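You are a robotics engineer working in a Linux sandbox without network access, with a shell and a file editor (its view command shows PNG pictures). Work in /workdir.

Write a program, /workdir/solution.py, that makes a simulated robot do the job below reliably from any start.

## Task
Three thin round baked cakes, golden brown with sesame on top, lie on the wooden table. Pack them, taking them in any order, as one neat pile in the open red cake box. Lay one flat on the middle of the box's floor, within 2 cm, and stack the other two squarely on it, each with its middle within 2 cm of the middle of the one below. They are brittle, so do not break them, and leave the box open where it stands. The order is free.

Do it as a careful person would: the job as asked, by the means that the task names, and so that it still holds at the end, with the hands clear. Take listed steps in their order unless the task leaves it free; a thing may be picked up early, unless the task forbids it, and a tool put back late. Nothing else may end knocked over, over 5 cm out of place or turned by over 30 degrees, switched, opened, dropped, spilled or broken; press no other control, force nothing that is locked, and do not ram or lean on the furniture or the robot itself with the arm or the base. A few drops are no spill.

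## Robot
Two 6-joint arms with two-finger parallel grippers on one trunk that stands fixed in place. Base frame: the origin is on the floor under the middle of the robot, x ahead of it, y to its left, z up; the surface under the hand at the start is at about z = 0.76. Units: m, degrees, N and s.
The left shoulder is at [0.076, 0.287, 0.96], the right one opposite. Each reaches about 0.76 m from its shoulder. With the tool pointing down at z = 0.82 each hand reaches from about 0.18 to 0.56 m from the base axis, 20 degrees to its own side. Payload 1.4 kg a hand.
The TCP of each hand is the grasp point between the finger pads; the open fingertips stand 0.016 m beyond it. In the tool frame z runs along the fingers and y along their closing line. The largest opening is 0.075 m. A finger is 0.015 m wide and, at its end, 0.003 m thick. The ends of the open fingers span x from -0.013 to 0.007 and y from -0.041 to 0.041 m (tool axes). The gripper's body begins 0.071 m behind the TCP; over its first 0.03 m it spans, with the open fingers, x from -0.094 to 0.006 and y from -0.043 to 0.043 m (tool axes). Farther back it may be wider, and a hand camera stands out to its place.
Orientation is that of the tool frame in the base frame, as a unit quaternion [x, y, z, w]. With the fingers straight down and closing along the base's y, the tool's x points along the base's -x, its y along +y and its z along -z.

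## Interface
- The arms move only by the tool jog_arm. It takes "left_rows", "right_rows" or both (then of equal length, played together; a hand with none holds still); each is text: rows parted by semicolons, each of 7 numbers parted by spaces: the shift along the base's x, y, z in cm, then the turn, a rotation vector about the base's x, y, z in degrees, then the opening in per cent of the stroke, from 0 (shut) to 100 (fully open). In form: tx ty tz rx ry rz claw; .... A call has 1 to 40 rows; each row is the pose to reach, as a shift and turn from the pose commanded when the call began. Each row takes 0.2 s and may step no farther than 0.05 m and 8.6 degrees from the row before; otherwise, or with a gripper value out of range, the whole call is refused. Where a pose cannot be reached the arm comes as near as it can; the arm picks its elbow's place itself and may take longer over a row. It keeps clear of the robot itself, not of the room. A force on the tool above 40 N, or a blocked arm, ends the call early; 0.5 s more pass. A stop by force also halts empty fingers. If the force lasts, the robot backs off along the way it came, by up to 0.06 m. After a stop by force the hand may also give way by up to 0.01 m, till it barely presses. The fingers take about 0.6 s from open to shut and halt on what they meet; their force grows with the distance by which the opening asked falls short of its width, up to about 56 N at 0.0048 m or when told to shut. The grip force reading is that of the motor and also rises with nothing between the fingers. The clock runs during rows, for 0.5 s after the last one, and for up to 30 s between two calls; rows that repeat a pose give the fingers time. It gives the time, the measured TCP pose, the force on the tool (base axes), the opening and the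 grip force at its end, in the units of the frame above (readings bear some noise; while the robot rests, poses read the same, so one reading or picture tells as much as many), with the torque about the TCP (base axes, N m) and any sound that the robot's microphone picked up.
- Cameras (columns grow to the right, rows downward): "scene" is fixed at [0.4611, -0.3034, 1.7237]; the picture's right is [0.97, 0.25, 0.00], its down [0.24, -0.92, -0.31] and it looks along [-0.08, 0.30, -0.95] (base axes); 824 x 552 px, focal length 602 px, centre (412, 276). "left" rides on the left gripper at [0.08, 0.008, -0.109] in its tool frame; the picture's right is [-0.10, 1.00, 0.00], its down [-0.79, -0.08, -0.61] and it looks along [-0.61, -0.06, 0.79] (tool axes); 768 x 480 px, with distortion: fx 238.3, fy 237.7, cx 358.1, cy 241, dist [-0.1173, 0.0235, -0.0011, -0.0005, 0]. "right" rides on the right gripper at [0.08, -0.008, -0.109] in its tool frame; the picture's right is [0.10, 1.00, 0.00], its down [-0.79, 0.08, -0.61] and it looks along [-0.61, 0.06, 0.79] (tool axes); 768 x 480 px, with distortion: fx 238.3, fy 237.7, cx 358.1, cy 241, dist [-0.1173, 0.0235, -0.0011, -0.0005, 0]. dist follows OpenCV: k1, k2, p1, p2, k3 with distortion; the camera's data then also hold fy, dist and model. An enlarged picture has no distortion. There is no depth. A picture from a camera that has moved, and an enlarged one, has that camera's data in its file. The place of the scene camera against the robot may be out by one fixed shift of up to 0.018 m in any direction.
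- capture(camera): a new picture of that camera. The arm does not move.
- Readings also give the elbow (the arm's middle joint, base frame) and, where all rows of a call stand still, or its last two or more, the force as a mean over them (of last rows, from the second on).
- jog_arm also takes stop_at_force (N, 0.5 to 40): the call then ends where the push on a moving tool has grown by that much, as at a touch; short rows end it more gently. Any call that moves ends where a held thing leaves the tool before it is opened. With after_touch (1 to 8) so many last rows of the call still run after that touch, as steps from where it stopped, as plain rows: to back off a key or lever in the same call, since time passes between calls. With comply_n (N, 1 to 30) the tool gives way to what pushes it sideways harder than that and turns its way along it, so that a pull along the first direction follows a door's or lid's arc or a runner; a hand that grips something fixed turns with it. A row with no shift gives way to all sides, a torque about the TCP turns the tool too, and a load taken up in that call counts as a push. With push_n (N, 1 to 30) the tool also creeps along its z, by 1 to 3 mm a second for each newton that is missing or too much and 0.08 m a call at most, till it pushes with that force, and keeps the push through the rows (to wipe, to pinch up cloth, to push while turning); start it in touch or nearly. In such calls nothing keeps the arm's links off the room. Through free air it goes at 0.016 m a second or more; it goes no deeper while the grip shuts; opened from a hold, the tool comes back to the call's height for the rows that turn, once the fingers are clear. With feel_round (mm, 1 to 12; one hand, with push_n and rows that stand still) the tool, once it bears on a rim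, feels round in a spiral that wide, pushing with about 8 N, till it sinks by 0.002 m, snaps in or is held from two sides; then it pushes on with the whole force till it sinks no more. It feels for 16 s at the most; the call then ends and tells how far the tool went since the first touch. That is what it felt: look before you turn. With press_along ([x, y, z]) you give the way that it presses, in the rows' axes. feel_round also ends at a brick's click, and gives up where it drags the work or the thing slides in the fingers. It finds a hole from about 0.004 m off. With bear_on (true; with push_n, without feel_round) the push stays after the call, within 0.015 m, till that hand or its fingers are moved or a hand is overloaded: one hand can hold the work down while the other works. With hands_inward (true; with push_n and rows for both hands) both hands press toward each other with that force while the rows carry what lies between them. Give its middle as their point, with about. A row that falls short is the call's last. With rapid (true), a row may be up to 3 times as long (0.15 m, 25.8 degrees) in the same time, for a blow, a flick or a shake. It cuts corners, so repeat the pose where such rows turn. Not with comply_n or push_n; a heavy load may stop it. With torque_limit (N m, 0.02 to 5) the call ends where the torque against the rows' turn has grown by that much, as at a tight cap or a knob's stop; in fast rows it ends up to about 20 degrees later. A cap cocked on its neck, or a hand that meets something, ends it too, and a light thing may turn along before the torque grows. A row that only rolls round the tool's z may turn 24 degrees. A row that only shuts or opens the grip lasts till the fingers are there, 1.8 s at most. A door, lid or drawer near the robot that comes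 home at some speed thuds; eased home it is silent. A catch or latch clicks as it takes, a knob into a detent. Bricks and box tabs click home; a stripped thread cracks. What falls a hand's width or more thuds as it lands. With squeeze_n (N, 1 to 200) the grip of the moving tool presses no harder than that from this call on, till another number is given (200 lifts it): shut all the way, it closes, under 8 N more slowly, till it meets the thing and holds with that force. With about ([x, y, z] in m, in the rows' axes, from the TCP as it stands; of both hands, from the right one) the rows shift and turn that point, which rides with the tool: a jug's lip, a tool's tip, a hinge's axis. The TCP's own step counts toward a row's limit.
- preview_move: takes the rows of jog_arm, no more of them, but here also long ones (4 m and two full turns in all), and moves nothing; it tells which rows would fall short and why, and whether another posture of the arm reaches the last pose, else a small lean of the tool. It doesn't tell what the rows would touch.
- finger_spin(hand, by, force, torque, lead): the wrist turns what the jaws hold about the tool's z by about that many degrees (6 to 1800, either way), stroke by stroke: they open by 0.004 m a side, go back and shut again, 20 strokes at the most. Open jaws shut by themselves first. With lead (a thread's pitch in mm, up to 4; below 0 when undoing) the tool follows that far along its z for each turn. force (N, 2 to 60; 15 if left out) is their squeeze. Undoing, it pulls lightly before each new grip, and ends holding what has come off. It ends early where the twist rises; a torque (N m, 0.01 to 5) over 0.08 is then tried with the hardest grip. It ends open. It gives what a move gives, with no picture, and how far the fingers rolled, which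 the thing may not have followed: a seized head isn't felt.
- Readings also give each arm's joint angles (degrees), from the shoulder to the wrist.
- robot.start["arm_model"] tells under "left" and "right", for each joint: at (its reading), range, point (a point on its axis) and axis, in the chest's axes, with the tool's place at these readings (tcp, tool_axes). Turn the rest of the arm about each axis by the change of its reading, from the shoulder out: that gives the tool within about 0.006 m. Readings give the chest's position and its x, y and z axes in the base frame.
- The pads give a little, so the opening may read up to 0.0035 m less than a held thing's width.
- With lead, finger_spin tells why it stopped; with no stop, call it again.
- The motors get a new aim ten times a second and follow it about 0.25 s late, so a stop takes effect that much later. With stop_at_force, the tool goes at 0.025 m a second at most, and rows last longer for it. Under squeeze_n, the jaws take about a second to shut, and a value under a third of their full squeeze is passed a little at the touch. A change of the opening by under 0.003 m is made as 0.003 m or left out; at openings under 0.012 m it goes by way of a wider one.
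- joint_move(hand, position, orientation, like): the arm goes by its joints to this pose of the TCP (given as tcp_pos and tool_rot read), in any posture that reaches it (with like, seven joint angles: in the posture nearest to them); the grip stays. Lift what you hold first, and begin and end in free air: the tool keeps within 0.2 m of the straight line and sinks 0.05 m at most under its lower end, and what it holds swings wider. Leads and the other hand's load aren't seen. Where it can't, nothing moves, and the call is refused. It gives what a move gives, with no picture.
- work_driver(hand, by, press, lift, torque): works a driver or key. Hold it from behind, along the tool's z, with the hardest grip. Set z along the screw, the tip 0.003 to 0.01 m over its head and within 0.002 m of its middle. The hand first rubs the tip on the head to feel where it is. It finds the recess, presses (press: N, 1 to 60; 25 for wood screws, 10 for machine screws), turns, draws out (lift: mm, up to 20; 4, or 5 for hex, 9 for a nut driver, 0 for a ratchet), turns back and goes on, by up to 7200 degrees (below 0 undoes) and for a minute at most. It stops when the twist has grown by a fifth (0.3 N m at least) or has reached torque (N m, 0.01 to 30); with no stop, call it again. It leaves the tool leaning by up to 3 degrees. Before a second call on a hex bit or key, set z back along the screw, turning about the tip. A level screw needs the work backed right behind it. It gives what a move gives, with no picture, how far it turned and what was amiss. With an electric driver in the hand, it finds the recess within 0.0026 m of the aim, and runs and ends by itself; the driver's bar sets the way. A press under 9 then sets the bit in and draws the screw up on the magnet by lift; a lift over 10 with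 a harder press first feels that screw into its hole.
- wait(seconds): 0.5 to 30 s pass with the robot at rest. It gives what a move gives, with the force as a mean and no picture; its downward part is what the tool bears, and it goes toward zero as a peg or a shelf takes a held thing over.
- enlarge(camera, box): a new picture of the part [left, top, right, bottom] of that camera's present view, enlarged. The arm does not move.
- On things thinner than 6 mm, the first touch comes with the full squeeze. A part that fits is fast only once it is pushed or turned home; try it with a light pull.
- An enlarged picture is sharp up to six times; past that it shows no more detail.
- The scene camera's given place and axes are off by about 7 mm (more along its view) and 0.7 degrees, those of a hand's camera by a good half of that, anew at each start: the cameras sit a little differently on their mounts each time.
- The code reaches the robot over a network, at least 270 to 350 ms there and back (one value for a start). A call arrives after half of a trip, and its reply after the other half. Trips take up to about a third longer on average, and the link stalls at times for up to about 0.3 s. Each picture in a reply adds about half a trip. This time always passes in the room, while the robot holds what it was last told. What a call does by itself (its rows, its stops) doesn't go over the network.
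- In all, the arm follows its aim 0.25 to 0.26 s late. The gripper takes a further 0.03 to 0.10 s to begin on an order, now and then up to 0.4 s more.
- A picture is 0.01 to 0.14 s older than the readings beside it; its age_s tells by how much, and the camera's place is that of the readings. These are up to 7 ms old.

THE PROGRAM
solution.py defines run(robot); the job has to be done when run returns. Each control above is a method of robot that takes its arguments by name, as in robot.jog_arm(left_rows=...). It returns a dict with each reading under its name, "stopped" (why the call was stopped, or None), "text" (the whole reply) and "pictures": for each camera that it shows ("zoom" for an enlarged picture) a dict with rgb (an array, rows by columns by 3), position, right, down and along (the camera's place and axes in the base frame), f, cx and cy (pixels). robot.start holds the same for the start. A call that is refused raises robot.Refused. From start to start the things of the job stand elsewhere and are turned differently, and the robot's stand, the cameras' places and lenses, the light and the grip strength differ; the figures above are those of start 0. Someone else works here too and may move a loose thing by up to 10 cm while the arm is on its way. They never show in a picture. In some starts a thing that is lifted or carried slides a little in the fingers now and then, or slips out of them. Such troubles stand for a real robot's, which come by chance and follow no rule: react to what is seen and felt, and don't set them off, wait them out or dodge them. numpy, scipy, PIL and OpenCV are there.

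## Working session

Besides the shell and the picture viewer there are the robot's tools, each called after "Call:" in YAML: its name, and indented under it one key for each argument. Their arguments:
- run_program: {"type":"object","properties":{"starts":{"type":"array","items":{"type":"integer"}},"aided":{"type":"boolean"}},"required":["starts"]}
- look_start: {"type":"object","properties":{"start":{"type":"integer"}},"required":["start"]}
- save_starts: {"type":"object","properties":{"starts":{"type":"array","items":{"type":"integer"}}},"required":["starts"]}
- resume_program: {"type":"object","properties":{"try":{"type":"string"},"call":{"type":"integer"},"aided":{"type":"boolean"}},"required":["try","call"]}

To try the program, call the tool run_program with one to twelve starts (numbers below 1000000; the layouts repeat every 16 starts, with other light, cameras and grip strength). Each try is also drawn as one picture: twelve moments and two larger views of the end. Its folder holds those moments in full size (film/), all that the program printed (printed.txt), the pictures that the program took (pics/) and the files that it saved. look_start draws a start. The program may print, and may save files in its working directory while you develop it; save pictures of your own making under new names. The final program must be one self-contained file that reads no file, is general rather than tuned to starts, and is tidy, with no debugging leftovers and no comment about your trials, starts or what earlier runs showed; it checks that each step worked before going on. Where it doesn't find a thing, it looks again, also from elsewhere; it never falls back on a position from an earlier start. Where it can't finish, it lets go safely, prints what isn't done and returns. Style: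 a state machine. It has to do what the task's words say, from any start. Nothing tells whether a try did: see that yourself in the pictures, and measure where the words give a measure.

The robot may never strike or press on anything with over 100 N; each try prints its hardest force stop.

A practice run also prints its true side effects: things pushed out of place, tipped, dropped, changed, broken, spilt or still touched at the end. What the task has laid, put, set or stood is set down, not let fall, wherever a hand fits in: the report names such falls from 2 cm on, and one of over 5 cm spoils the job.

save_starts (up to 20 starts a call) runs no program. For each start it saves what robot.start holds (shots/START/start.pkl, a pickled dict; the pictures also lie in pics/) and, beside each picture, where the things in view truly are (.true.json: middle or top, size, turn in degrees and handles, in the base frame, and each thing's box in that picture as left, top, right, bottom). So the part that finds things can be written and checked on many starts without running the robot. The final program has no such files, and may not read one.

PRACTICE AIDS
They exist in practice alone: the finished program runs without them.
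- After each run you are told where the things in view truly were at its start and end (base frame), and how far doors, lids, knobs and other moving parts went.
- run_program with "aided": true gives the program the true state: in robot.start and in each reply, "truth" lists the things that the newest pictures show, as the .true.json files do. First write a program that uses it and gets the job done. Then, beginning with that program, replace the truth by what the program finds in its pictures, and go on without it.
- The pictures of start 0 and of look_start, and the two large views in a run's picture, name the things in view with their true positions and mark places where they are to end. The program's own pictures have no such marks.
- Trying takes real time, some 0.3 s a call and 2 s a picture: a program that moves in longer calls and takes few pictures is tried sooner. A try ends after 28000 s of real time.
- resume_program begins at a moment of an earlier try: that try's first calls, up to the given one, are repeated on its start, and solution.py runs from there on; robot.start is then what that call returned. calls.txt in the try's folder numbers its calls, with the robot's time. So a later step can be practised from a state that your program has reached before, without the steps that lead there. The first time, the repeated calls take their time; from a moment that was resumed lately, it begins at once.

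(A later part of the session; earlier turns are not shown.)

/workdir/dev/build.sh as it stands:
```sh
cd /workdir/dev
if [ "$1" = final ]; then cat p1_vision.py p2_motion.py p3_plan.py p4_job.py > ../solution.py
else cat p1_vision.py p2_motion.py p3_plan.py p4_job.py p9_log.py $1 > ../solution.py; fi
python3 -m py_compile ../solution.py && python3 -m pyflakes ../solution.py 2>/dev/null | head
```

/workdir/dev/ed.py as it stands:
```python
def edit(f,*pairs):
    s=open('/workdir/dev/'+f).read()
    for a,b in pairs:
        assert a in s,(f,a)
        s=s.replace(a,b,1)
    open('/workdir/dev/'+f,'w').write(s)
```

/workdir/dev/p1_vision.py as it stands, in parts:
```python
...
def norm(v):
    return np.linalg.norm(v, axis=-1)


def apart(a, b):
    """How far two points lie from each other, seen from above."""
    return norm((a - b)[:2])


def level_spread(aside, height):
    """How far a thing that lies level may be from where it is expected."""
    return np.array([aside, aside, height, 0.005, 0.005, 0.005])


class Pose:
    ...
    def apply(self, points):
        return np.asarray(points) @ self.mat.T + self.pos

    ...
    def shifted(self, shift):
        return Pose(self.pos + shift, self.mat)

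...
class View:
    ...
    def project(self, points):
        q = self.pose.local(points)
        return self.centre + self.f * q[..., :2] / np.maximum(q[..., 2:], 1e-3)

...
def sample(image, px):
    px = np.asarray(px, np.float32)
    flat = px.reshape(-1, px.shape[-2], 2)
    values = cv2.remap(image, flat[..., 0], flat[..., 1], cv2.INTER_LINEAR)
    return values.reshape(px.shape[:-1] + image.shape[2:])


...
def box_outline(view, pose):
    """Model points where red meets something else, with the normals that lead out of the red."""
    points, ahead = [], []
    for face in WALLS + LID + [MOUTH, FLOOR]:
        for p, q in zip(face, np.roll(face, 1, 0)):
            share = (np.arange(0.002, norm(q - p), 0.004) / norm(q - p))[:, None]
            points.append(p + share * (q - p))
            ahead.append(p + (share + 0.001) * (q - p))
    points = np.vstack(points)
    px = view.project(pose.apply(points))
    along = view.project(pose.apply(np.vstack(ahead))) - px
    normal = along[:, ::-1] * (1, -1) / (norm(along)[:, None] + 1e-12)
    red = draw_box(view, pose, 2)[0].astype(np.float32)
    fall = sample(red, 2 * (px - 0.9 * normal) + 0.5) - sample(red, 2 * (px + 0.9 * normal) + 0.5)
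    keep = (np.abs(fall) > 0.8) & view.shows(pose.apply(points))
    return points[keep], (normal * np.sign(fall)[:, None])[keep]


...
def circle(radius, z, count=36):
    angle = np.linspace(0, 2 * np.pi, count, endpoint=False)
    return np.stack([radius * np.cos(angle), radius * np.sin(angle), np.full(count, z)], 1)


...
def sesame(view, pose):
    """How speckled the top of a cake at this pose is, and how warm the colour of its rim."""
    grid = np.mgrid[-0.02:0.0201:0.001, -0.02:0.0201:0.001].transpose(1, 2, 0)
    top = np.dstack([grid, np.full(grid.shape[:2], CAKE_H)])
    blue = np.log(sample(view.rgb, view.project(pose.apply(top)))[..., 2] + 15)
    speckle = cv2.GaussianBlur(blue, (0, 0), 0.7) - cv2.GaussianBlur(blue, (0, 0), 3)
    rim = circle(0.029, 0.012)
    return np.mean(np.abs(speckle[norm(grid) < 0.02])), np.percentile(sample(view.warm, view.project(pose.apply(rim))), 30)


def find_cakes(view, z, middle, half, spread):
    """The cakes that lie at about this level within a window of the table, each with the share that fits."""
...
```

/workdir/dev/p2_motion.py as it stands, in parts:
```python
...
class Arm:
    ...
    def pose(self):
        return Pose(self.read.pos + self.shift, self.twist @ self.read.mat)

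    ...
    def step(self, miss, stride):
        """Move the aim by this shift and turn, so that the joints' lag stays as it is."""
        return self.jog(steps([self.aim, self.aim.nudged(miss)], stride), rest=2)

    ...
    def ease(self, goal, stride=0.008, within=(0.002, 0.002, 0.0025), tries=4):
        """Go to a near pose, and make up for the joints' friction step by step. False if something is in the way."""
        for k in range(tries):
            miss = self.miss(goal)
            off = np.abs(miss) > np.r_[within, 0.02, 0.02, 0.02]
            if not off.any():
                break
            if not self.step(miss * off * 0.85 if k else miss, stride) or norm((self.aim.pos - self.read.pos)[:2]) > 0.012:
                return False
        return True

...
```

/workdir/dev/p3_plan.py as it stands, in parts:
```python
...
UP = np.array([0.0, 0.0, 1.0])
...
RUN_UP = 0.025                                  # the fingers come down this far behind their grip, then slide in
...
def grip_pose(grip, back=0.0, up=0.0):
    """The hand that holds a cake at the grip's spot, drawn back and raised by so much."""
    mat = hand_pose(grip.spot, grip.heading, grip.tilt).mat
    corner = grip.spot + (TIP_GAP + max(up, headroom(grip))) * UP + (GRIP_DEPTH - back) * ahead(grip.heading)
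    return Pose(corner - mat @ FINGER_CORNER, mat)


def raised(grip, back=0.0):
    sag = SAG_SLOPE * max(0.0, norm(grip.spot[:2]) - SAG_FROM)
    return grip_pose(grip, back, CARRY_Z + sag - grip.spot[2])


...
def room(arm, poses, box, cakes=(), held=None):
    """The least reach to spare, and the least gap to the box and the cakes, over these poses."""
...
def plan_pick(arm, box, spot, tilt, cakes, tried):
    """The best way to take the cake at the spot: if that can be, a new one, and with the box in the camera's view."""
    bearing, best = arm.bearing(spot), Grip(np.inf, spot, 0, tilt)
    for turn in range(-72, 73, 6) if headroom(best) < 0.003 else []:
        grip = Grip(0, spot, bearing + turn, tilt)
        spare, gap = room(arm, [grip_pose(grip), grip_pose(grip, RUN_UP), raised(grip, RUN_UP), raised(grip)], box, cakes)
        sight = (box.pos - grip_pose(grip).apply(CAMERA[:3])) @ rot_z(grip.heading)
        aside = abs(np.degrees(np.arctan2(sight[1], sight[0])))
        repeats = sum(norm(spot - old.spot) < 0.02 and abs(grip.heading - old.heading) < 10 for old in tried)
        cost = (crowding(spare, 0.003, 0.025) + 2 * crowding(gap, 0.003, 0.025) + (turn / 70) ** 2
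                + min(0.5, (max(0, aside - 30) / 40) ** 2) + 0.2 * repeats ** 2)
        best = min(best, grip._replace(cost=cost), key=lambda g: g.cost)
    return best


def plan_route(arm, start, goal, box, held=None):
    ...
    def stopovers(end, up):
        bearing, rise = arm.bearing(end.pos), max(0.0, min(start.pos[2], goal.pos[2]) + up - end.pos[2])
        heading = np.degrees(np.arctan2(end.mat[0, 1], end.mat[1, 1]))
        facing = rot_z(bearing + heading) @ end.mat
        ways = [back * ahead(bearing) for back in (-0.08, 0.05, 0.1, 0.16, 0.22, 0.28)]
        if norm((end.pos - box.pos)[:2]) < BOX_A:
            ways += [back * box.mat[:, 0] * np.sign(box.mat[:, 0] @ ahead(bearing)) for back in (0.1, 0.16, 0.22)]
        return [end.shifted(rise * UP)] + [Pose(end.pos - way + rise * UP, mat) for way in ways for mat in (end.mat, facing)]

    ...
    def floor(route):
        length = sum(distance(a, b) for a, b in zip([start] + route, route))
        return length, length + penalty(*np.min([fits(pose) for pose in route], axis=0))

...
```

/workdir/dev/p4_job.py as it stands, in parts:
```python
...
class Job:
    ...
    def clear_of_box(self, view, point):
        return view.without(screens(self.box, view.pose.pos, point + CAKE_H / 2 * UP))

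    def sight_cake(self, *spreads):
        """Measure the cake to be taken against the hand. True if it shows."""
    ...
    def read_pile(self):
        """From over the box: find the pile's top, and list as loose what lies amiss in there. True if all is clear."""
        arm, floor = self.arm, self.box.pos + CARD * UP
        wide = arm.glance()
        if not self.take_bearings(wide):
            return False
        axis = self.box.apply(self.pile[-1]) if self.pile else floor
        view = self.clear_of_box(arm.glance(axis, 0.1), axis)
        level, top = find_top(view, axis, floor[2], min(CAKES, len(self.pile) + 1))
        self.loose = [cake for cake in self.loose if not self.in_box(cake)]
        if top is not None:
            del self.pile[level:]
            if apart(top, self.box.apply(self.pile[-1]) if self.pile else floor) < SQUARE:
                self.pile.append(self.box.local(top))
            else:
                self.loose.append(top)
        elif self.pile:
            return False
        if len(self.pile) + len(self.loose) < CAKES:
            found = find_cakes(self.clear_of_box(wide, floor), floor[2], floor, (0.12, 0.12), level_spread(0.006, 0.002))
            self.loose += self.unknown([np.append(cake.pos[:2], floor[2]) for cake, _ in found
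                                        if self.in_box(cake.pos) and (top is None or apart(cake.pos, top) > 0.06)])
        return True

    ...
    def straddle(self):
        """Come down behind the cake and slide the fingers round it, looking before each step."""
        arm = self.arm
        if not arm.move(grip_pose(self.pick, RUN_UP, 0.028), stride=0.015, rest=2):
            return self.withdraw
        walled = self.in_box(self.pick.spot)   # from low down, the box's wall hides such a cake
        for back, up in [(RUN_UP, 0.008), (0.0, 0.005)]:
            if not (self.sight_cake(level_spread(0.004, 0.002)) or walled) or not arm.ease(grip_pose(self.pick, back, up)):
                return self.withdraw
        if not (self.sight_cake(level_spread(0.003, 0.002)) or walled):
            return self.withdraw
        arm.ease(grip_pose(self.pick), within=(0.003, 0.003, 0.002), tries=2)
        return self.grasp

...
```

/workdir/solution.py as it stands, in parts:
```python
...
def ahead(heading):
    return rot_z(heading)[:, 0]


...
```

```bash
cd /workdir/dev && ls -t x_*; for f in x_slip*.py; do echo "# $f"; cat $f; done; ls /workdir/runs | cut -d_ -f1 | uniq -c | tr '\n' ' '; ls /workdir /workdir/dev | head -100 | tr '\n' ' '
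```

```text
x_slip2.py
x_drop.py
x_slip.py
x_fault.py
x_prev.py
# x_slip.py


_count = [0]
def _rel(arm):
    tr = arm.reply.get('truth'); tr = tr['things'] if isinstance(tr, dict) else tr
    cs = [t for t in tr if t['name'] == 'baked cake']
    if not cs: return None
    t = min(cs, key=lambda t: norm(np.array(t['centre']) - arm.pose.pos))
    return '%.1f/%s/%.1f' % (1000 * t['centre'][2] - 768, t['tilt'], 1000 * arm.width)
def _grasp(self):
    arm = self.arm; _job[0] = self; self.state = 'grasp'
    _count[0] += 1
    arm.grip(0, squeeze_n=SQUEEZE)
    out = ['%.1fN' % arm.squeeze, _rel(arm)]; z0 = arm.pose.pos[2]
    self.held = Pose(arm.pose.local(self.pick.spot) * (1, 0, 1), arm.pose.mat.T)
    self.error_at_pick = arm.shift, arm.twist
    for up in (0.022, 0.035, 0.05, 0.08, 0.08, 0.08):
        ok = arm.move(grip_pose(self.pick, 0, up), stride=0.01, rest=1)
        out.append('| %.0f: %s' % (1000 * (arm.pose.pos[2] - z0), _rel(arm)))
        if not self.holds(): break
    print(_count[0], arm.side[0], mm(self.pick.spot[:2]), 'hd %.0f' % self.pick.heading, self.pick.tilt, *out, 'OK' if self.holds() else 'SLIP')
    self.tried[arm] = []
    if _count[0] >= 8: self.rounds = 100
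    return self.put_back if self.holds() else self.withdraw
Job.grasp = _grasp
# x_slip2.py


_count = [0]; _mark = [None]; _out = []
def _cakes(self):
    tr = self.robot.capture(camera='scene')['truth']; tr = tr['things'] if isinstance(tr, dict) else tr
    return [(np.array(t['centre']), t['tilt']) for t in tr if t['name'] == 'baked cake']
_g = Job.grasp
def _grasp(self):
    _count[0] += 1; self.tried[self.arm] = []
    if _count[0] >= 16: self.rounds = 100
    _mark[0] = 'lift'; return _g(self)
Job.grasp = _grasp
_c = Job.carry
def _carry(self):
    _mark[0] = 'carry'; return _c(self)
Job.carry = _carry
def _align(self):
    _mark[0] = 'back'; self.robot.wait(seconds=3); return self.put_back
Job.align = _align
_r = Job.release
def _release(self):
    _mark[0] = None; _out.append('.'); return _r(self)
Job.release = _release
_w = Job.withdraw
def _withdraw(self):
    r = _w(self)
    if _mark[0] == 'lift': _out.append('L')
    elif _mark[0]:
        self.park(); cs = [c for c in _cakes(self) if all(apart(c[0], o) > 0.03 for o in self.others(self.pick.spot))]
        _out.append('[%s %s of %.0f]' % (_mark[0], ['%.0f/%s' % (1000 * apart(c, self.pick.spot), t) for c, t in cs], 1000 * apart(self.box.pos, self.pick.spot)))
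        if any(self.in_box(c) or t > 10 for c, t in cs): self.rounds = 100
    _mark[0] = None
    return r
Job.withdraw = _withdraw
def run(robot):
    Job(robot).run(); print(''.join(_out))
      1 002       1 003       1 004       1 005       3 008       1 009       1 010       6 011       1 012       8 013       6 014      10 015       1 016       7 017       5 018       8 019      12 020      12 021       3 022      10 023       9 024      12 025      12 026 /workdir: __pycache__ dev pics runs shots solution.py start0  /workdir/dev: boxes.pkl build.sh ds.py e1.py e2.py ed.py err.py err_008_start0.pkl err_008_start15.pkl err_008_start9.pkl kin.py lib0.py mont.py old_p1.py old_p3.py old_p4.py p1_vision.py p2_motion.py p3_plan.py p4_job.py p9_log.py res.py sumlog.py t1.py t10.py t11.py t12.py t13.py t14.py t15.py t16.py t17.py t18.py t19.py t2.py t20.py t21.py t22.py t23.py t24.py t25.py t26.py t27.py t28.py t29.py t3.py t30.py t31.py t32.py t33.py t4.py t5.py t6.py t7.py t8.py t9.py vis.py x_drop.py x_fault.py x_prev.py x_slip.py x_slip2.py 
```

```bash
cd /workdir/runs && ls 022_start* | head -20 | tr '\n' ' '; echo; for d in 022_start* 024_start*; do echo "$d: $(cut -c1-200 $d/printed.txt | head -9)"; done | head -60; for b in 008 009 010 011 012 013 014 015 016 017 018 019 022 024; do echo -n "$b: "; cat ${b}_start*/calls.txt | grep -o "squeeze_n[^,}]*" | sort | uniq -c | tr '\n' ' '; echo; done
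```

```text
022_start30: c003.pkl c004.pkl c005.pkl c006.pkl c008.pkl c009.pkl c010.pkl c011.pkl c013.pkl c014.pkl c015.pkl c016.pkl c018.pkl c019.pkl c020.pkl c021.pkl c023.pkl c024.pkl c025.pkl 
022_start30: 1 l [331.1 152.1] hd -34 25 7.1N 0.0/0/67.3 | 18: 17.0/0/67.3 | 29: 29.0/0/67.3 | 45: 44.0/0/67.3 | 77: 0.0/0/36.9 SLIP
2 l [326.1 151.4] hd -33 30 6.1N 0.0/0/67.0 | 15: 15.0/1/67.0 | 28: 28.0/1/67.0 | 44: 44.0/1/67.0 | 71: 71.0/1/67.0 | 71: 71.0/1/67.0 | 71: 71.0/1/67.0 OK
3 l [328.1 151.1] hd -33 30 7.0N 0.0/0/67.3 | 19: 19.0/1/67.3 | 31: 30.0/1/67.3 | 45: 45.0/1/67.3 | 75: 75.0/1/67.3 | 75: 75.0/1/67.3 | 75: 75.0/1/67.3 OK
4 l [327.  148.9] hd -33 30 6.5N 0.0/0/67.0 | 16: 16.0/1/67.0 | 28: 27.0/1/67.0 | 43: 42.0/1/67.0 | 74: 73.0/1/67.0 | 74: 73.0/1/67.0 | 74: 73.0/1/67.0 OK
5 l [328.9 148.4] hd -33 30 5.5N 0.0/0/67.0 | 17: 0.0/0/48.4 SLIP
6 l [325.9 152.2] hd -33 30 6.5N 0.0/0/67.0 | 17: 13.0/1/67.0 | 29: 26.0/2/67.0 | 43: 40.0/1/67.0 | 73: 69.0/1/67.0 | 73: 69.0/1/67.0 | 73: 69.0/1/67.0 OK
7 l [328.1 150.2] hd -34 30 6.5N 0.0/0/67.3 | 18: 18.0/1/67.3 | 30: 30.0/1/67.3 | 44: 44.0/1/67.3 | 74: 74.0/1/67.3 | 74: 74.0/1/67.3 | 74: 74.0/1/67.3 OK
8 l [329.6 148.3] hd -33 30 6.7N 0.0/0/67.0 | 19: 0.0/0/39.1 SLIP
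Not done: too many tries have failed. 0 of 3 cakes lie squarely in the pile.
022_start35: 1 l [331.8 103.8] hd -38 45 8.3N 0.0/0/67.5 | 15: 15.0/1/67.5 | 29: 28.0/1/67.5 | 43: 42.0/1/67.5 | 73: 72.0/1/67.5 | 73: 72.0/1/67.5 | 73: 72.0/1/67.5 OK
2 l [334.2 100. ] hd -32 48 6.4N 0.0/0/67.2 | 18: 0.0/0/66.2 SLIP
3 l [331.4 105.4] hd -37 48 6.0N 0.0/0/67.5 | 18: 17.0/0/67.5 | 29: 28.0/1/67.5 | 44: 43.0/1/67.5 | 74: 73.0/1/67.5 | 74: 73.0/1/67.5 | 74: 73.0/0/67.5 OK
4 l [332.9 101.5] hd -32 48 6.3N 0.0/0/67.2 | 17: 17.0/1/67.2 | 30: 29.0/1/67.2 | 45: 44.0/1/67.2 | 74: 73.0/1/67.2 | 74: 73.0/1/67.2 | 74: 73.0/1/67.2 OK
5 l [334.6  99.7] hd -31 48 5.6N 0.0/0/67.2 | 16: 16.0/0/67.2 | 29: 28.0/0/67.2 | 44: 39.0/2/67.2 | 75: 69.0/2/67.2 | 75: 69.0/2/67.2 | 75: 69.0/2/67.2 OK
6 l [338.   97.2] hd -31 48 5.7N 0.0/0/67.2 | 17: 17.0/1/67.2 | 30: 29.0/1/67.2 | 45: 44.0/1/67.2 | 74: 73.0/1/67.2 | 74: 73.0/1/67.2 | 74: 73.0/1/67.2 OK
7 l [340.9  96.5] hd -31 48 5.9N 0.0/0/67.2 | 19: 18.0/0/67.2 | 29: 24.0/1/67.2 | 44: 39.0/1/67.2 | 73: 67.0/1/67.2 | 73: 67.0/1/67.2 | 73: 67.0/1/67.2 OK
8 l [345.9  93.6] hd -31 48 6.4N 0.0/0/67.2 | 15: 15.0/1/67.2 | 28: 22.0/3/67.2 | 44: 38.0/3/67.2 | 74: 67.0/3/67.2 | 74: 67.0/3/67.2 | 74: 67.0/3/67.2 OK
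Not done: too many tries have failed. 0 of 3 cakes lie squarely in the pile.
022_start36: 1 r [433.8 -56.2] hd 32 48 5.6N 0.0/0/67.2 | 15: 14.0/0/67.2 | 26: 25.0/1/67.2 | 41: 40.0/1/67.2 | 71: 70.0/1/67.2 | 71: 70.0/1/67.2 | 71: 70.0/1/67.2 OK
2 r [433.2 -54.1] hd 32 48 3.9N 0.0/0/67.2 | 13: 12.0/1/67.2 | 26: 26.0/1/67.2 | 41: 41.0/1/67.2 | 71: 71.0/1/67.2 | 71: 71.0/1/67.2 | 71: 71.0/1/67.2 OK
3 r [437.5 -52.5] hd 31 48 5.7N 0.0/0/67.2 | 13: 12.0/1/67.2 | 26: 25.0/1/67.2 | 41: 41.0/1/67.2 | 70: 70.0/1/67.2 | 70: 70.0/1/67.2 | 70: 70.0/1/67.2 OK
4 r [438.6 -50.4] hd 31 48 6.3N 0.0/0/67.2 | 15: 15.0/1/67.2 | 30: 0.0/0/37.3 SLIP
5 r [433.8 -54.7] hd 31 48 5.5N 0.0/0/67.2 | 15: 15.0/1/67.2 | 27: 26.0/1/67.2 | 42: 41.0/1/67.2 | 72: 66.0/3/67.2 | 72: 66.0/3/67.2 | 72: 66.0/3/67.2 OK
6 r [439.8 -50.3] hd 31 48 5.5N 0.0/0/67.2 | 18: 0.0/0/58.0 SLIP
7 r [433.7 -55.9] hd 31 48 5.9N 0.0/0/67.2 | 17: 0.0/0/37.0 SLIP
8 r [429.5 -59.4] hd 31 48 6.2N 0.0/0/66.9 | 15: 15.0/0/66.9 | 27: 26.0/1/66.9 | 40: 40.0/0/66.9 | 71: 70.0/1/66.9 | 71: 70.0/1/66.9 | 71: 70.0/1/66.9 OK
Not done: too many tries have failed. 0 of 3 cakes lie squarely in the pile.
024_start18: Not done: too many tries have failed. 0 of 3 cakes lie squarely in the pile.
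[carry ['32/0'] of 361]...[back ['8/0'] of 219]...[carry ['85/0'] of 193].[carry ['133/48'] of 209]
024_start26: Not done: too many tries have failed. 0 of 3 cakes lie squarely in the pile.
.L.[back ['163/0'] of 212]
024_start27: Not done: too many tries have failed. 0 of 3 cakes lie squarely in the pile.
L...[carry ['83/0'] of 295]....L..L...
024_start30: Not done: too many tries have failed. 0 of 3 cakes lie squarely in the pile.
...L...........L
024_start34: Not done: too many tries have failed. 0 of 3 cakes lie squarely in the pile.
.L...........LL.
024_start35: Not done: too many tries have failed. 0 of 3 cakes lie squarely in the pile.
.L..[carry ['102/0', '73/0', '297/0'] of 308]...[carry ['137/0', '110/0', '301/0'] of 248]..L....
024_start36: Not done: too many tries have failed. 0 of 3 cakes lie squarely in the pile.
L....[back ['16/0'] of 239].....L[carry ['52/0'] of 206]...
024_start39: Not done: too many tries have failed. 0 of 3 cakes lie squarely in the pile.
....[back ['12/0'] of 345]...L..[carry ['120/0'] of 304]....
024_start41: Not done: no arm can bring a cake into the box. 0 of 3 cakes lie squarely in the pile.
......[back ['14/0'] of 258]..L.[carry [] of 254][back [] of 340].
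008: 
009: 
010: 
011: 
012: 
013: 
014: 
015: 
016: 
017: 
018: 
019: 
022: 
024: 
```

```bash
cd /workdir/dev && python3 - <<'E'
from ed import edit
edit('p1_vision.py',
('''    points, ahead = [], []
''','''    points, onward = [], []
'''),
('''            ahead.append(p + (share + 0.001) * (q - p))''','''            onward.append(p + (share + 0.001) * (q - p))'''),
('''np.vstack(ahead)''','''np.vstack(onward)'''))
E
sh build.sh final; cd ..; wc -l solution.py; awk 'length>120{print FILENAME":"NR": "length}' solution.py; grep -n -i -E "print\(|open\(|pickle|truth|debug|start [0-9]|trial|imwrite" solution.py; grep -n "#" solution.py | cut -c1-150; md5sum solution.py; head -20 solution.py
```

```text
1178 solution.py
solution.py:418: 123
solution.py:636: 123
solution.py:720: 122
solution.py:739: 125
solution.py:892: 121
solution.py:1055: 123
808:            print(f"Not done: {self.trouble}. {len(self.pile)} of {CAKES} cakes lie squarely in the pile.")
20:# The cake: radius against height, from its foot to its crown.
25:# The box, in its own frame: the origin under its middle, the hinge along the +y wall.
29:# The outline of an open finger's end as the hand's camera sees it, in the tool frame.
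34:# ---------------------------------------------------------------- geometry
123:# ---------------------------------------------------------------- pictures
244:# ---------------------------------------------------------------- the fingers
281:# ---------------------------------------------------------------- the box
371:# ---------------------------------------------------------------- the cakes
448:            score = share + 0.1 * level     # the lower cakes of a pile show much of their outline, too
454:# ---------------------------------------------------------------- the hand and its room
456:CAMERA = np.array([0.087, 0.0, -0.118, 0.015])  # a sphere round the hand's camera, in the tool frame
645:# ---------------------------------------------------------------- planning
648:FINGER_CORNER = np.array([0.007, 0.0, 0.016])   # the lowest point of a tilted finger, in the tool frame
649:TIP_GAP, GRIP_DEPTH = 0.002, 0.002              # that corner holds a cake this far above its foot and past its middle
650:RUN_UP = 0.025                                  # the fingers come down this far behind their grip, then slide in
651:CARRY_Z = TABLE_Z + BOX_H + 0.03                # the level of a carried cake's foot
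652:SAG_FROM, SAG_SLOPE = 0.5, 0.1                  # stretched out beyond this, an arm sinks by about so much per metre
653:PICK_TILT = 48                                  # beyond this the hand's camera comes near the table
654:TILTS = (25, 30, 35, 40, 45, 50, 55, 58, 60)    # the more the hand tilts, the farther it reaches
764:# ---------------------------------------------------------------- the job
767:ROUNDS = 30          # the job is given up after so many surveys
768:SQUEEZE = 4.0        # N: enough to carry a cake, too little to mark it
769:TIGHT = 1.2          # a plan that costs more than this leaves little room or reach
770:SQUARE = 0.018       # a cake that lies farther than this from its place is laid again
771:TABLE = np.array([0.55, 0.0]), (0.35, 0.6)   # the middle and the half sizes of the part that is searched
773:# How far the box may show from where a camera expects it: a shift and a turn.
791:        self.loose = []                   # the feet of the cakes still to be laid
792:        self.pile = []                    # the feet of the cakes laid, in the box's frame
793:        self.cleared = []                 # where on the table they lay
796:        self.held = None                  # the pose of the cake in the hand, in the tool frame
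810:    # ------------------------------------------------------------ looking
897:    # ------------------------------------------------------------ moving
964:    # ------------------------------------------------------------ states
1053:        walled = self.in_box(self.pick.spot)   # from low down, the box's wall hides such a cake
8becafc85049c2bd25ce3fedb0d63d7d  solution.py
"""Pack three cakes as one pile on the middle of the open box's floor.

The scene camera finds the box and the cakes. Each hand's camera measures the box and the cake against the fingers,
which makes up for the arm's error. A cake is held gently across its middle by a hand tilted forward, carried round
the lid, and lowered onto the pile. Every step is checked; what has moved, slipped or lies amiss is taken up anew.
Lengths are in metres, headings and tilts in degrees.
"""
import collections
import copy
import functools
import itertools

import cv2
import numpy as np
from scipy import ndimage
from scipy.spatial.transform import Rotation

TABLE_Z = 0.76

# The cake: radius against height, from its foot to its crown.
```

```bash
cd /workdir/dev && python3 - <<'E'
from ed import edit
edit('p1_vision.py',
('''    return np.mean(np.abs(speckle[norm(grid) < 0.02])), np.percentile(sample(view.warm, view.project(pose.apply(rim))), 30)''',
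 '''    return np.mean(np.abs(speckle[norm(grid) < 0.02])), np.percentile(rim, 30)'''),
('''    rim = circle(0.029, 0.012)
''','''    rim = sample(view.warm, view.project(pose.apply(circle(0.029, 0.012))))
'''))
edit('p2_motion.py',
('''            if not self.step(miss * off * 0.85 if k else miss, stride) or norm((self.aim.pos - self.read.pos)[:2]) > 0.012:''',
 '''            if not self.step(miss * off * 0.85 if k else miss, stride) or apart(self.aim.pos, self.read.pos) > 0.012:'''))
edit('p3_plan.py',
('''        spare, gap = room(arm, [grip_pose(grip), grip_pose(grip, RUN_UP), raised(grip, RUN_UP), raised(grip)], box, cakes)
''','''        poses = [grip_pose(grip), grip_pose(grip, RUN_UP), raised(grip, RUN_UP), raised(grip)]
        spare, gap = room(arm, poses, box, cakes)
'''),
('''        return [end.shifted(rise * UP)] + [Pose(end.pos - way + rise * UP, mat) for way in ways for mat in (end.mat, facing)]''',
 '''        top = end.shifted(rise * UP)
        return [top] + [Pose(top.pos - way, mat) for way in ways for mat in (end.mat, facing)]'''))
edit('p4_job.py',
('''            found = find_cakes(self.clear_of_box(wide, floor), floor[2], floor, (0.12, 0.12), level_spread(0.006, 0.002))
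''','''            view = self.clear_of_box(wide, floor)
            found = find_cakes(view, floor[2], floor, (0.12, 0.12), level_spread(0.006, 0.002))
'''),
('''            if not (self.sight_cake(level_spread(0.004, 0.002)) or walled) or not arm.ease(grip_pose(self.pick, back, up)):
''','''            sighted = self.sight_cake(level_spread(0.004, 0.002)) or walled
            if not sighted or not arm.ease(grip_pose(self.pick, back, up)):
'''))
E
sh build.sh final; cd ..; awk 'length>120{print FILENAME":"NR": "length}' solution.py; md5sum solution.py; cp solution.py dev/final_a.py
```

```text
9dc7cd0bf349d7fe8d7214f87f9db4a0  solution.py
```

Call:
run_program:
  starts: [100,101,102,103,104,105,106,107,108,109,110,111]

```text
start 100: the program ran to its end; ended at 174 s after 94 calls; force stops 0; side effects: none; picture: runs/027_start100/film.png
truly, at the start (base frame, m): baked cake middle [0.475, 0.197, 0.768], turned -98.0 degrees; cake box top [0.674, 0.002, 0.761], turned -141.0 degrees; baked cake middle [0.434, -0.069, 0.768], turned 168.0 degrees; baked cake middle [0.367, -0.255, 0.768], turned -178.0 degrees
truly, at the end (base frame, m): baked cake middle [0.677, 0.001, 0.77], turned 168.0 degrees; cake box top [0.674, 0.002, 0.761], turned -141.0 degrees; baked cake middle [0.682, 0.004, 0.786], turned 168.0 degrees; baked cake middle [0.681, 0.0, 0.801], turned -109.0 degrees
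truly, parts that move: cake box lid turns from 0 (shut) to 105 (open) degrees: 98.1 at the start, 98.1 to 98.1 on the way, 98.1 at the end

start 101: the program ran to its end; ended at 174 s after 92 calls; force stops 0; side effects: none; picture: runs/027_start101/film.png
truly, at the start (base frame, m): baked cake middle [0.368, 0.161, 0.768], turned 95.0 degrees; cake box top [0.59, -0.018, 0.761], turned -44.0 degrees; baked cake middle [0.383, 0.036, 0.768], turned 46.0 degrees; baked cake middle [0.429, -0.27, 0.768], turned 68.0 degrees; cake box middle [0.59, -0.018, 0.785], turned -44.0 degrees; cake box lid middle [0.658, 0.052, 0.903], turned to 98.1 degrees (shut 0.0, open 105.0)
truly, at the end (base frame, m): baked cake middle [0.588, -0.016, 0.77], turned 87.0 degrees; cake box top [0.59, -0.018, 0.761], turned -44.0 degrees; baked cake middle [0.591, -0.015, 0.786], turned 34.0 degrees; baked cake middle [0.591, -0.017, 0.801], turned 85.0 degrees
truly, parts that move: cake box lid turns from 0 (shut) to 105 (open) degrees: 98.1 at the start, 98.1 to 98.1 on the way, 98.1 at the end

start 102: the program ran to its end; ended at 204 s after 107 calls; force stops 0; side effects: none; picture: runs/027_start102/film.png
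truly, at the start (base frame, m): baked cake middle [0.376, 0.104, 0.768], turned 130.0 degrees; cake box top [0.657, -0.033, 0.761], turned 149.0 degrees; baked cake middle [0.344, -0.097, 0.768], turned -26.0 degrees; baked cake middle [0.342, -0.228, 0.768], turned 96.0 degrees; cake box lid middle [0.606, -0.117, 0.903], turned to 98.1 degrees (shut 0.0, open 105.0); cake box middle [0.657, -0.033, 0.785], turned 149.0 degrees
truly, at the end (base frame, m): baked cake middle [0.65, -0.029, 0.77], turned 139.0 degrees; cake box top [0.657, -0.033, 0.761], turned 149.0 degrees; baked cake middle [0.651, -0.031, 0.786], turned -16.0 degrees; baked cake middle [0.653, -0.031, 0.801], turned 105.0 degrees
truly, parts that move: cake box lid turns from 0 (shut) to 105 (open) degrees: 98.1 at the start, 98.1 to 98.1 on the way, 98.1 at the end

start 103: the program ran to its end; ended at 188 s after 96 calls; force stops 0; side effects: none; picture: runs/027_start103/film.png
truly, at the start (base frame, m): baked cake middle [0.354, 0.097, 0.768], turned -91.0 degrees; cake box top [0.707, 0.018, 0.761], turned 173.0 degrees; baked cake middle [0.328, -0.035, 0.768], turned -9.0 degrees; baked cake middle [0.374, -0.135, 0.768], turned 131.0 degrees; cake box lid middle [0.696, -0.08, 0.903], turned to 98.1 degrees (shut 0.0, open 105.0)
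truly, at the end (base frame, m): baked cake middle [0.708, 0.022, 0.77], turned -68.0 degrees; cake box top [0.707, 0.018, 0.761], turned 173.0 degrees; baked cake middle [0.707, 0.024, 0.786], turned 18.0 degrees; baked cake middle [0.706, 0.025, 0.801], turned 138.0 degrees
truly, parts that move: cake box lid turns from 0 (shut) to 105 (open) degrees: 98.1 at the start, 98.1 to 98.1 on the way, 98.1 at the end

start 104: the program ran to its end; ended at 231 s after 127 calls; force stops 0; side effects: none; picture: runs/027_start104/film.png
truly, at the start (base frame, m): baked cake middle [0.343, 0.183, 0.768], turned 4.0 degrees; cake box top [0.571, 0.054, 0.761], turned -85.0 degrees; baked cake middle [0.333, 0.071, 0.768], turned 156.0 degrees; baked cake middle [0.477, -0.156, 0.768], turned -106.0 degrees; cake box middle [0.571, 0.054, 0.785], turned -85.0 degrees; cake box lid middle [0.669, 0.063, 0.903], turned to 98.1 degrees (shut 0.0, open 105.0)
truly, at the end (base frame, m): baked cake middle [0.572, 0.054, 0.77], turned 6.0 degrees; cake box top [0.571, 0.054, 0.761], turned -85.0 degrees; baked cake middle [0.575, 0.054, 0.786], turned 167.0 degrees; baked cake middle [0.573, 0.054, 0.801], turned -91.0 degrees
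truly, parts that move: cake box lid turns from 0 (shut) to 105 (open) degrees: 98.1 at the start, 98.1 to 98.1 on the way, 98.1 at the end

start 105: the program ran to its end; ended at 171 s after 92 calls; force stops 0; side effects: none; picture: runs/027_start105/film.png
truly, at the start (base frame, m): baked cake middle [0.355, 0.094, 0.768], turned 178.0 degrees; cake box top [0.674, -0.018, 0.761], turned -85.0 degrees; baked cake middle [0.474, 0.112, 0.768], turned -21.0 degrees; baked cake middle [0.424, -0.181, 0.768], turned -45.0 degrees; cake box middle [0.674, -0.018, 0.785], turned -85.0 degrees
truly, at the end (base frame, m): baked cake middle [0.676, -0.017, 0.77], turned -56.0 degrees; cake box top [0.674, -0.018, 0.761], turned -85.0 degrees; baked cake middle [0.681, -0.017, 0.786], turned 168.0 degrees; baked cake middle [0.68, -0.018, 0.801], turned -22.0 degrees
truly, parts that move: cake box lid turns from 0 (shut) to 105 (open) degrees: 98.1 at the start, 98.1 to 98.1 on the way, 98.1 at the end

start 106: the program ran to its end; ended at 184 s after 102 calls; force stops 0; side effects: none; picture: runs/027_start106/film.png
truly, at the start (base frame, m): baked cake middle [0.45, 0.103, 0.768], turned -35.0 degrees; cake box top [0.64, -0.002, 0.761], turned -128.0 degrees; baked cake middle [0.385, -0.067, 0.768], turned -163.0 degrees; baked cake middle [0.422, -0.165, 0.768], turned 82.0 degrees; cake box lid middle [0.718, -0.062, 0.903], turned to 98.1 degrees (shut 0.0, open 105.0); cake box middle [0.64, -0.002, 0.785], turned -128.0 degrees
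truly, at the end (base frame, m): baked cake middle [0.639, -0.001, 0.77], turned -36.0 degrees; cake box top [0.64, -0.002, 0.761], turned -128.0 degrees; baked cake middle [0.641, 0.0, 0.786], turned -164.0 degrees; baked cake middle [0.637, 0.0, 0.801], turned 88.0 degrees
truly, parts that move: cake box lid turns from 0 (shut) to 105 (open) degrees: 98.1 at the start, 98.1 to 98.1 on the way, 98.1 at the end

start 107: the program ran to its end; ended at 164 s after 88 calls; force stops 0; side effects: none; picture: runs/027_start107/film.png
truly, at the start (base frame, m): baked cake middle [0.358, 0.097, 0.768], turned -93.0 degrees; cake box top [0.629, -0.047, 0.761], turned -53.0 degrees; baked cake middle [0.389, -0.068, 0.768], turned 100.0 degrees; baked cake middle [0.422, -0.254, 0.768], turned -41.0 degrees; cake box middle [0.629, -0.047, 0.785], turned -53.0 degrees; cake box lid middle [0.708, 0.011, 0.903], turned to 98.1 degrees (shut 0.0, open 105.0)
truly, at the end (base frame, m): baked cake middle [0.635, -0.042, 0.77], turned -25.0 degrees; cake box top [0.629, -0.047, 0.761], turned -53.0 degrees; baked cake middle [0.636, -0.044, 0.786], turned 88.0 degrees; baked cake middle [0.635, -0.044, 0.801], turned -99.0 degrees; dough log middle [0.614, 0.61, 0.775]; dough tray middle [0.632, 0.514, 0.776], turned 6.0 degrees; dough log middle [0.607, 0.681, 0.776]
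truly, parts that move: cake box lid turns from 0 (shut) to 105 (open) degrees: 98.1 at the start, 98.1 to 98.1 on the way, 98.1 at the end

start 108: the program ran to its end; ended at 193 s after 106 calls; force stops 0; side effects: none; picture: runs/027_start108/film.png
truly, at the start (base frame, m): baked cake middle [0.341, 0.121, 0.768], turned 99.0 degrees; cake box top [0.643, -0.036, 0.761], turned 16.0 degrees; baked cake middle [0.396, -0.045, 0.768], turned -78.0 degrees; baked cake middle [0.354, -0.197, 0.768], turned 15.0 degrees; cake box lid middle [0.616, 0.058, 0.903], turned to 98.1 degrees (shut 0.0, open 105.0); cake box middle [0.643, -0.036, 0.785], turned 16.0 degrees
truly, at the end (base frame, m): baked cake middle [0.649, -0.039, 0.77], turned -92.0 degrees; cake box top [0.643, -0.036, 0.761], turned 16.0 degrees; baked cake middle [0.646, -0.042, 0.786], turned 19.0 degrees; baked cake middle [0.654, -0.038, 0.801], turned 91.0 degrees
truly, parts that move: cake box lid turns from 0 (shut) to 105 (open) degrees: 98.1 at the start, 98.1 to 98.1 on the way, 98.1 at the end

start 109: the program ran to its end; ended at 246 s after 134 calls; force stops 0; side effects: none; picture: runs/027_start109/film.png
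truly, at the start (base frame, m): baked cake middle [0.4, 0.175, 0.768], turned 33.0 degrees; cake box top [0.646, 0.024, 0.761], turned 14.0 degrees; baked cake middle [0.393, 0.066, 0.768], turned 25.0 degrees; baked cake middle [0.356, -0.311, 0.768], turned 131.0 degrees; cake box lid middle [0.622, 0.119, 0.903], turned to 98.1 degrees (shut 0.0, open 105.0); cake box middle [0.646, 0.024, 0.785], turned 14.0 degrees
truly, at the end (base frame, m): baked cake middle [0.647, 0.023, 0.77], turned 12.0 degrees; cake box top [0.646, 0.024, 0.761], turned 14.0 degrees; baked cake middle [0.647, 0.02, 0.786], turned 21.0 degrees; baked cake middle [0.651, 0.024, 0.801], turned 125.0 degrees
truly, parts that move: cake box lid turns from 0 (shut) to 105 (open) degrees: 98.1 at the start, 98.1 to 98.1 on the way, 98.1 at the end

start 110: the program ran to its end; ended at 216 s after 109 calls; force stops 0; side effects: none; picture: runs/027_start110/film.png
truly, at the start (base frame, m): baked cake middle [0.334, 0.16, 0.768], turned -28.0 degrees; cake box top [0.536, 0.009, 0.761], turned 146.0 degrees; baked cake middle [0.336, -0.057, 0.768], turned 114.0 degrees; baked cake middle [0.389, -0.212, 0.768], turned -169.0 degrees; cake box lid middle [0.481, -0.072, 0.903], turned to 98.1 degrees (shut 0.0, open 105.0); cake box middle [0.536, 0.009, 0.785], turned 146.0 degrees
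truly, at the end (base frame, m): baked cake middle [0.533, 0.01, 0.77], turned -29.0 degrees; cake box top [0.536, 0.009, 0.761], turned 146.0 degrees; baked cake middle [0.536, 0.008, 0.786], turned 120.0 degrees; baked cake middle [0.537, 0.009, 0.801], turned -144.0 degrees
truly, parts that move: cake box lid turns from 0 (shut) to 105 (open) degrees: 98.1 at the start, 98.1 to 98.1 on the way, 98.1 at the end

start 111: the program ran to its end; ended at 179 s after 95 calls; force stops 0; side effects: none; picture: runs/027_start111/film.png
truly, at the start (base frame, m): baked cake middle [0.336, 0.041, 0.768], turned -75.0 degrees; cake box top [0.613, -0.016, 0.761], turned -32.0 degrees; baked cake middle [0.377, -0.12, 0.768], turned 75.0 degrees; baked cake middle [0.483, -0.283, 0.768], turned -125.0 degrees; cake box middle [0.613, -0.016, 0.785], turned -32.0 degrees; cake box lid middle [0.665, 0.067, 0.903], turned to 98.1 degrees (shut 0.0, open 105.0)
truly, at the end (base frame, m): baked cake middle [0.612, -0.014, 0.77], turned -114.0 degrees; cake box top [0.613, -0.016, 0.761], turned -32.0 degrees; baked cake middle [0.615, -0.014, 0.786], turned -88.0 degrees; baked cake middle [0.619, -0.01, 0.801], turned 40.0 degrees; dough log middle [0.613, 0.56, 0.775]; dough log middle [0.607, 0.631, 0.776]; dough tray middle [0.632, 0.464, 0.776], turned 6.0 degrees
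truly, parts that move: cake box lid turns from 0 (shut) to 105 (open) degrees: 98.1 at the start, 98.1 to 98.1 on the way, 98.1 at the end
```

```bash
cd /workdir && md5sum solution.py dev/final_a.py && ls runs | tail -13 | tr '\n' ' '; echo; ls runs/027_start104 | tr '\n' ' '; echo; for d in runs/027_start*; do echo "$d printed=[$(cat $d/printed.txt)] calls=$(wc -l < $d/calls.txt) stops=$(grep -c -i -E 'stopped|left the tool' $d/calls.txt)"; done; sed -n 1,30p runs/027_start104/calls.txt | cut -c1-200
```

```text
9dc7cd0bf349d7fe8d7214f87f9db4a0  solution.py
9dc7cd0bf349d7fe8d7214f87f9db4a0  dev/final_a.py
026_start71 027_start100 027_start101 027_start102 027_start103 027_start104 027_start105 027_start106 027_start107 027_start108 027_start109 027_start110 027_start111 
calls.txt film film.png pics printed.txt solution.py 
runs/027_start100 printed=[] calls=94 stops=0
runs/027_start101 printed=[] calls=92 stops=0
runs/027_start102 printed=[] calls=107 stops=0
runs/027_start103 printed=[] calls=96 stops=0
runs/027_start104 printed=[] calls=127 stops=0
runs/027_start105 printed=[] calls=92 stops=0
runs/027_start106 printed=[] calls=102 stops=0
runs/027_start107 printed=[] calls=88 stops=0
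runs/027_start108 printed=[] calls=106 stops=0
runs/027_start109 printed=[] calls=134 stops=0
runs/027_start110 printed=[] calls=109 stops=0
runs/027_start111 printed=[] calls=95 stops=0
1 3.0 s jog_arm
2 6.8 s jog_arm
3 7.1 s capture
4 15.4 s jog_arm
5 15.8 s capture
6 21.1 s jog_arm
7 21.4 s capture
8 22.6 s capture
9 23.1 s enlarge
10 25.4 s jog_arm
11 25.7 s enlarge
12 27.8 s jog_arm
13 28.1 s enlarge
14 30.4 s jog_arm
15 31.9 s jog_arm
16 32.2 s enlarge
17 33.9 s jog_arm
18 36.2 s jog_arm
19 38.9 s jog_arm
20 39.2 s capture
21 43.7 s jog_arm
22 44.0 s enlarge
23 44.6 s capture
24 47.2 s jog_arm
25 49.1 s jog_arm
26 51.3 s jog_arm
27 52.9 s jog_arm
28 55.4 s jog_arm
29 57.4 s jog_arm
30 57.7 s capture
```

```bash
python3 - <<'E'
import numpy as np
T={100:[(674,2),(677,1),(682,4),(681,0)],101:[(590,-18),(588,-16),(591,-15),(591,-17)],102:[(657,-33),(650,-29),(651,-31),(653,-31)],
103:[(707,18),(708,22),(707,24),(706,25)],104:[(571,54),(572,54),(575,54),(573,54)],105:[(674,-18),(676,-17),(681,-17),(680,-18)],
106:[(640,-2),(639,-1),(641,0),(637,0)],107:[(629,-47),(635,-42),(636,-44),(635,-44)],108:[(643,-36),(649,-39),(646,-42),(654,-38)],
109:[(646,24),(647,23),(647,20),(651,24)],110:[(536,9),(533,10),(536,8),(537,9)],111:[(613,-16),(612,-14),(615,-14),(619,-10)]}
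for s,p in T.items(): print(s,np.linalg.norm(np.diff(np.array(p,float),axis=0),axis=1).round(1))
E
```

```text
100 [3.2 5.8 4.1]
101 [2.8 3.2 2. ]
102 [8.1 2.2 2. ]
103 [4.1 2.2 1.4]
104 [1. 3. 2.]
105 [2.2 5.  1.4]
106 [1.4 2.2 4. ]
107 [7.8 2.2 1. ]
108 [6.7 4.2 8.9]
109 [1.4 3.  5.7]
110 [3.2 3.6 1.4]
111 [2.2 3.  5.7]
```

View /workdir/runs/027_start109/film.png

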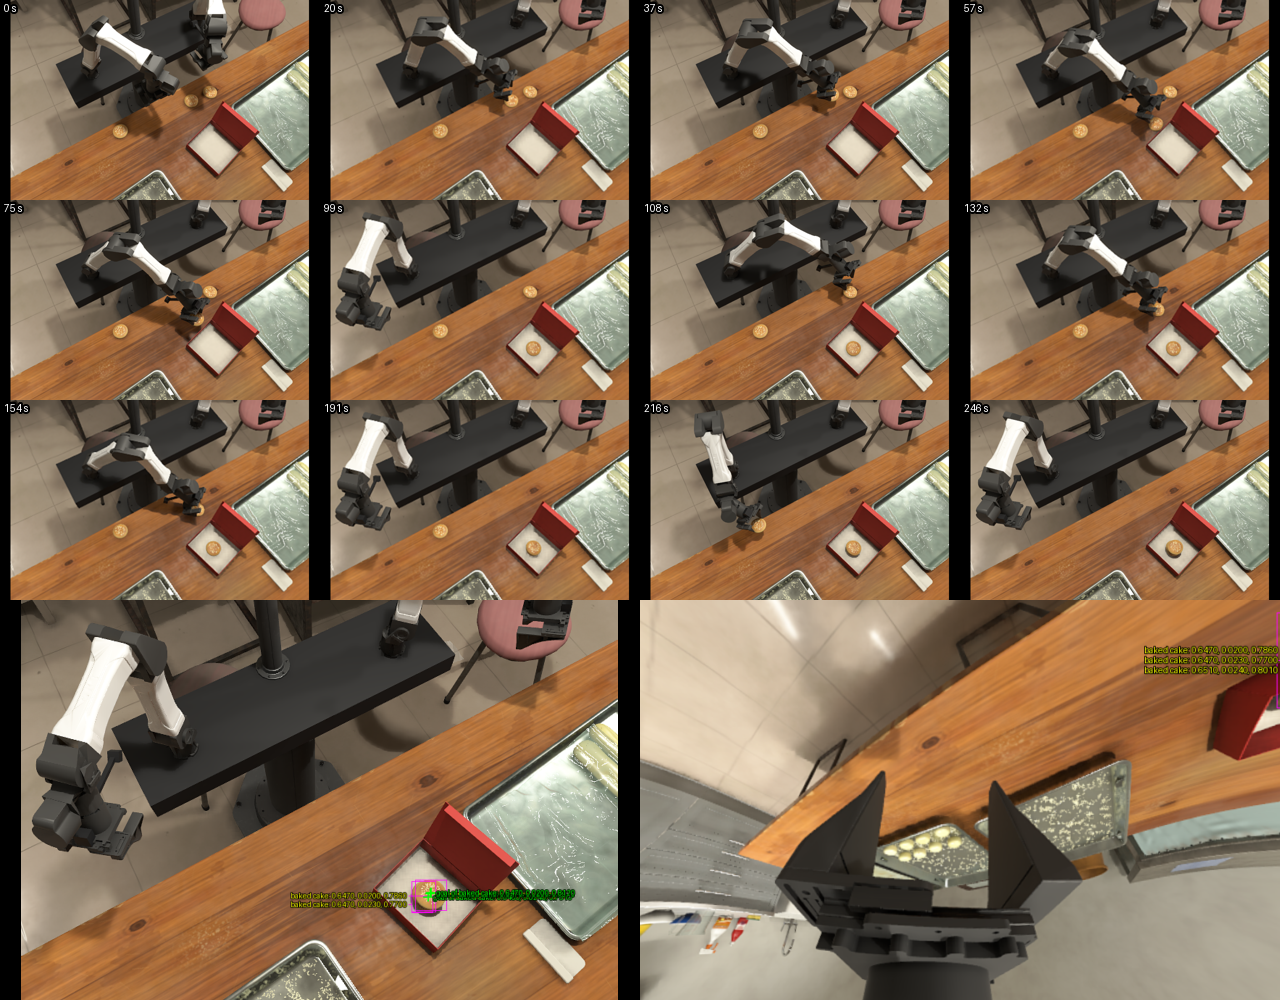

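```bash
cd /workdir/runs && ls 027_start109/pics | head -12 | tr '\n' ' '; echo; python3 - <<'E'
import glob,os
for d in sorted(glob.glob('027_start*')):
    calls=[l.split() for l in open(d+'/calls.txt')]
    pics=sorted(os.path.basename(p) for p in glob.glob(d+'/pics/*.png')+glob.glob(d+'/pics/*.jpg'))
    print(d[-3:],''.join({'jog_arm':'.','capture':'C','enlarge':'z'}.get(c[3],'?') for c in calls), len(pics))
E
```

```text
000_left.json 000_left.png 000_right.json 000_right.png 000_scene.json 000_scene.png 004_scene.json 004_scene.png 007_right.json 007_right.png 010_scene.json 010_scene.png 
100 ..C.C.CCz.z.z..z...C.zC......Cz.C.CCz.z.z..z....C.zC......Cz.C.C.CCz.z.z..z...C.zC.C......Cz.C 43
101 ..C.C.CCz.z.z..z...C.zC......Cz.C.CCz.z.z..z...C.zC......Cz.C.C.CCz.z.z...z...C.zC......Cz.C 42
102 ..C.C.CCz.z.z..z....C....C.CCz.z.z.z...C.zC......Cz.C.CCz.z.z.z...C.zC......Cz.C.CCz.z.z.z...C.zC......Cz.C 49
103 ..C.C..C..CCz.z.z.z....C.zC.C......Cz.C.CCz.z.z..z....C.zC......Cz.C.CCz.z.z..z...C.zC......Cz.C 43
104 ..C.C.CCz.z.z..z...C.zC......Cz.C.CCz.z.z.z...C.zC......Cz.C.C.CCz.z.z.z......C.CCz.z.z..z...C....C.CCz.z.z..z...C.zC......Cz.C 57
105 ..C.C.CCz.z.z.z....C.zC......Cz.C.CCz.z.z..z...C.zC.C......Cz.C.CCz.z.z...z...C.zC......Cz.C 42
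106 ..C.C.CCz.z..z.z...C.zC......Cz.C.CCz.z...C.CCz.z.z..z...C.zC......Cz.C.C.CCz.z.z.z...C.zC.C......Cz.C 48
107 ..C.C.CCz.z..z..z...C.zC......Cz.C.CCz.z.z.z...C.zC......Cz.C.CCz.z.z.z...C.zC......Cz.C 41
108 ..C.C.CCz.z.z..z...C.zC.C......Cz.C.CCz.z...C.CCz.z.z.z....C.zC......Cz.C.CCz.z.z....z....C.zC.C......Cz.C 48
109 ..C.C.CCz.z.z.z...C....C.CCz.z.z..z...C.zC......Cz.C.CCz.z.z..z...C....C.CCz.z.z....z....C.zC......Cz.C.CCz.z.z..z....C.zC.C......Cz.C 58
110 ..C.C.C.CCz.z...C.Cz.C.CCz.z.z..z...C.zC......Cz.C.CCz.z.z..z...C.zC......Cz.C.CCz.z.z....z....C.zC......Cz.C 50
111 ..C.C.CCz.C.CCz.z.z..z...C.zC......Cz.C.CCz.z.z.z...C.zC......Cz.C.CCz.z.z..z....C.zC......Cz.C 45
```

```bash
cd /workdir/runs && python3 - <<'E'
import glob,os,cv2,numpy as np
def pics(s):
    d='027_start%d'%s
    calls=[l.split() for l in open(d+'/calls.txt')]
    ps=sorted(p for p in glob.glob(d+'/pics/*.png') if not os.path.basename(p).startswith('000'))
    cs=[c for c in calls if c[3] in('capture','enlarge')]
    assert len(ps)==len(cs),(len(ps),len(cs))
    return [(int(c[0]),float(c[1]),p) for c,p in zip(cs,ps)]
sel={102:[(3,21,26)],104:[(60,77,97),],109:[(3,20,25),(52,67,72)]}
for s in (102,104,109,106,108,110,111):
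    print(s,[(n,t) for n,t,p in pics(s) if 'scene' in p])
import pickle; pickle.dump({s:pics(s) for s in range(100,112)},open('/tmp/pics.pkl','wb'))
E
```

```text
102 [(3, 7.1), (7, 20.1), (21, 39.2), (26, 50.9), (28, 58.4), (40, 74.6), (53, 99.5), (55, 109.0), (67, 125.2), (80, 151.1), (82, 160.9), (94, 176.6), (107, 203.9)]
104 [(3, 7.1), (7, 21.4), (20, 39.2), (33, 63.5), (35, 71.7), (47, 88.2), (60, 112.1), (64, 123.8), (79, 146.7), (81, 153.7), (94, 171.2), (99, 181.5), (101, 188.7), (114, 206.6), (127, 230.4)]
109 [(3, 7.0), (7, 20.8), (19, 36.7), (24, 49.1), (26, 57.2), (39, 74.8), (52, 98.8), (54, 107.7), (67, 125.3), (72, 137.2), (74, 145.0), (90, 166.8), (103, 191.6), (105, 197.7), (119, 216.5), (134, 245.5)]
106 [(3, 6.5), (7, 19.6), (20, 36.4), (33, 60.2), (35, 68.7), (43, 81.5), (45, 89.6), (58, 106.8), (71, 130.8), (75, 141.5), (87, 157.2), (102, 184.2)]
108 [(3, 7.4), (7, 21.3), (20, 38.6), (35, 66.0), (37, 72.7), (45, 84.8), (47, 91.2), (60, 109.2), (73, 134.7), (75, 142.8), (91, 164.8), (106, 192.8)]
110 [(3, 7.2), (9, 24.4), (17, 36.7), (24, 56.5), (37, 75.0), (50, 99.3), (52, 109.8), (65, 127.6), (78, 153.0), (80, 164.2), (96, 187.3), (109, 215.4)]
111 [(3, 7.3), (7, 21.4), (11, 27.5), (13, 34.7), (26, 51.7), (39, 77.0), (41, 86.3), (53, 102.3), (66, 127.5), (68, 134.2), (82, 152.5), (95, 178.3)]
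```

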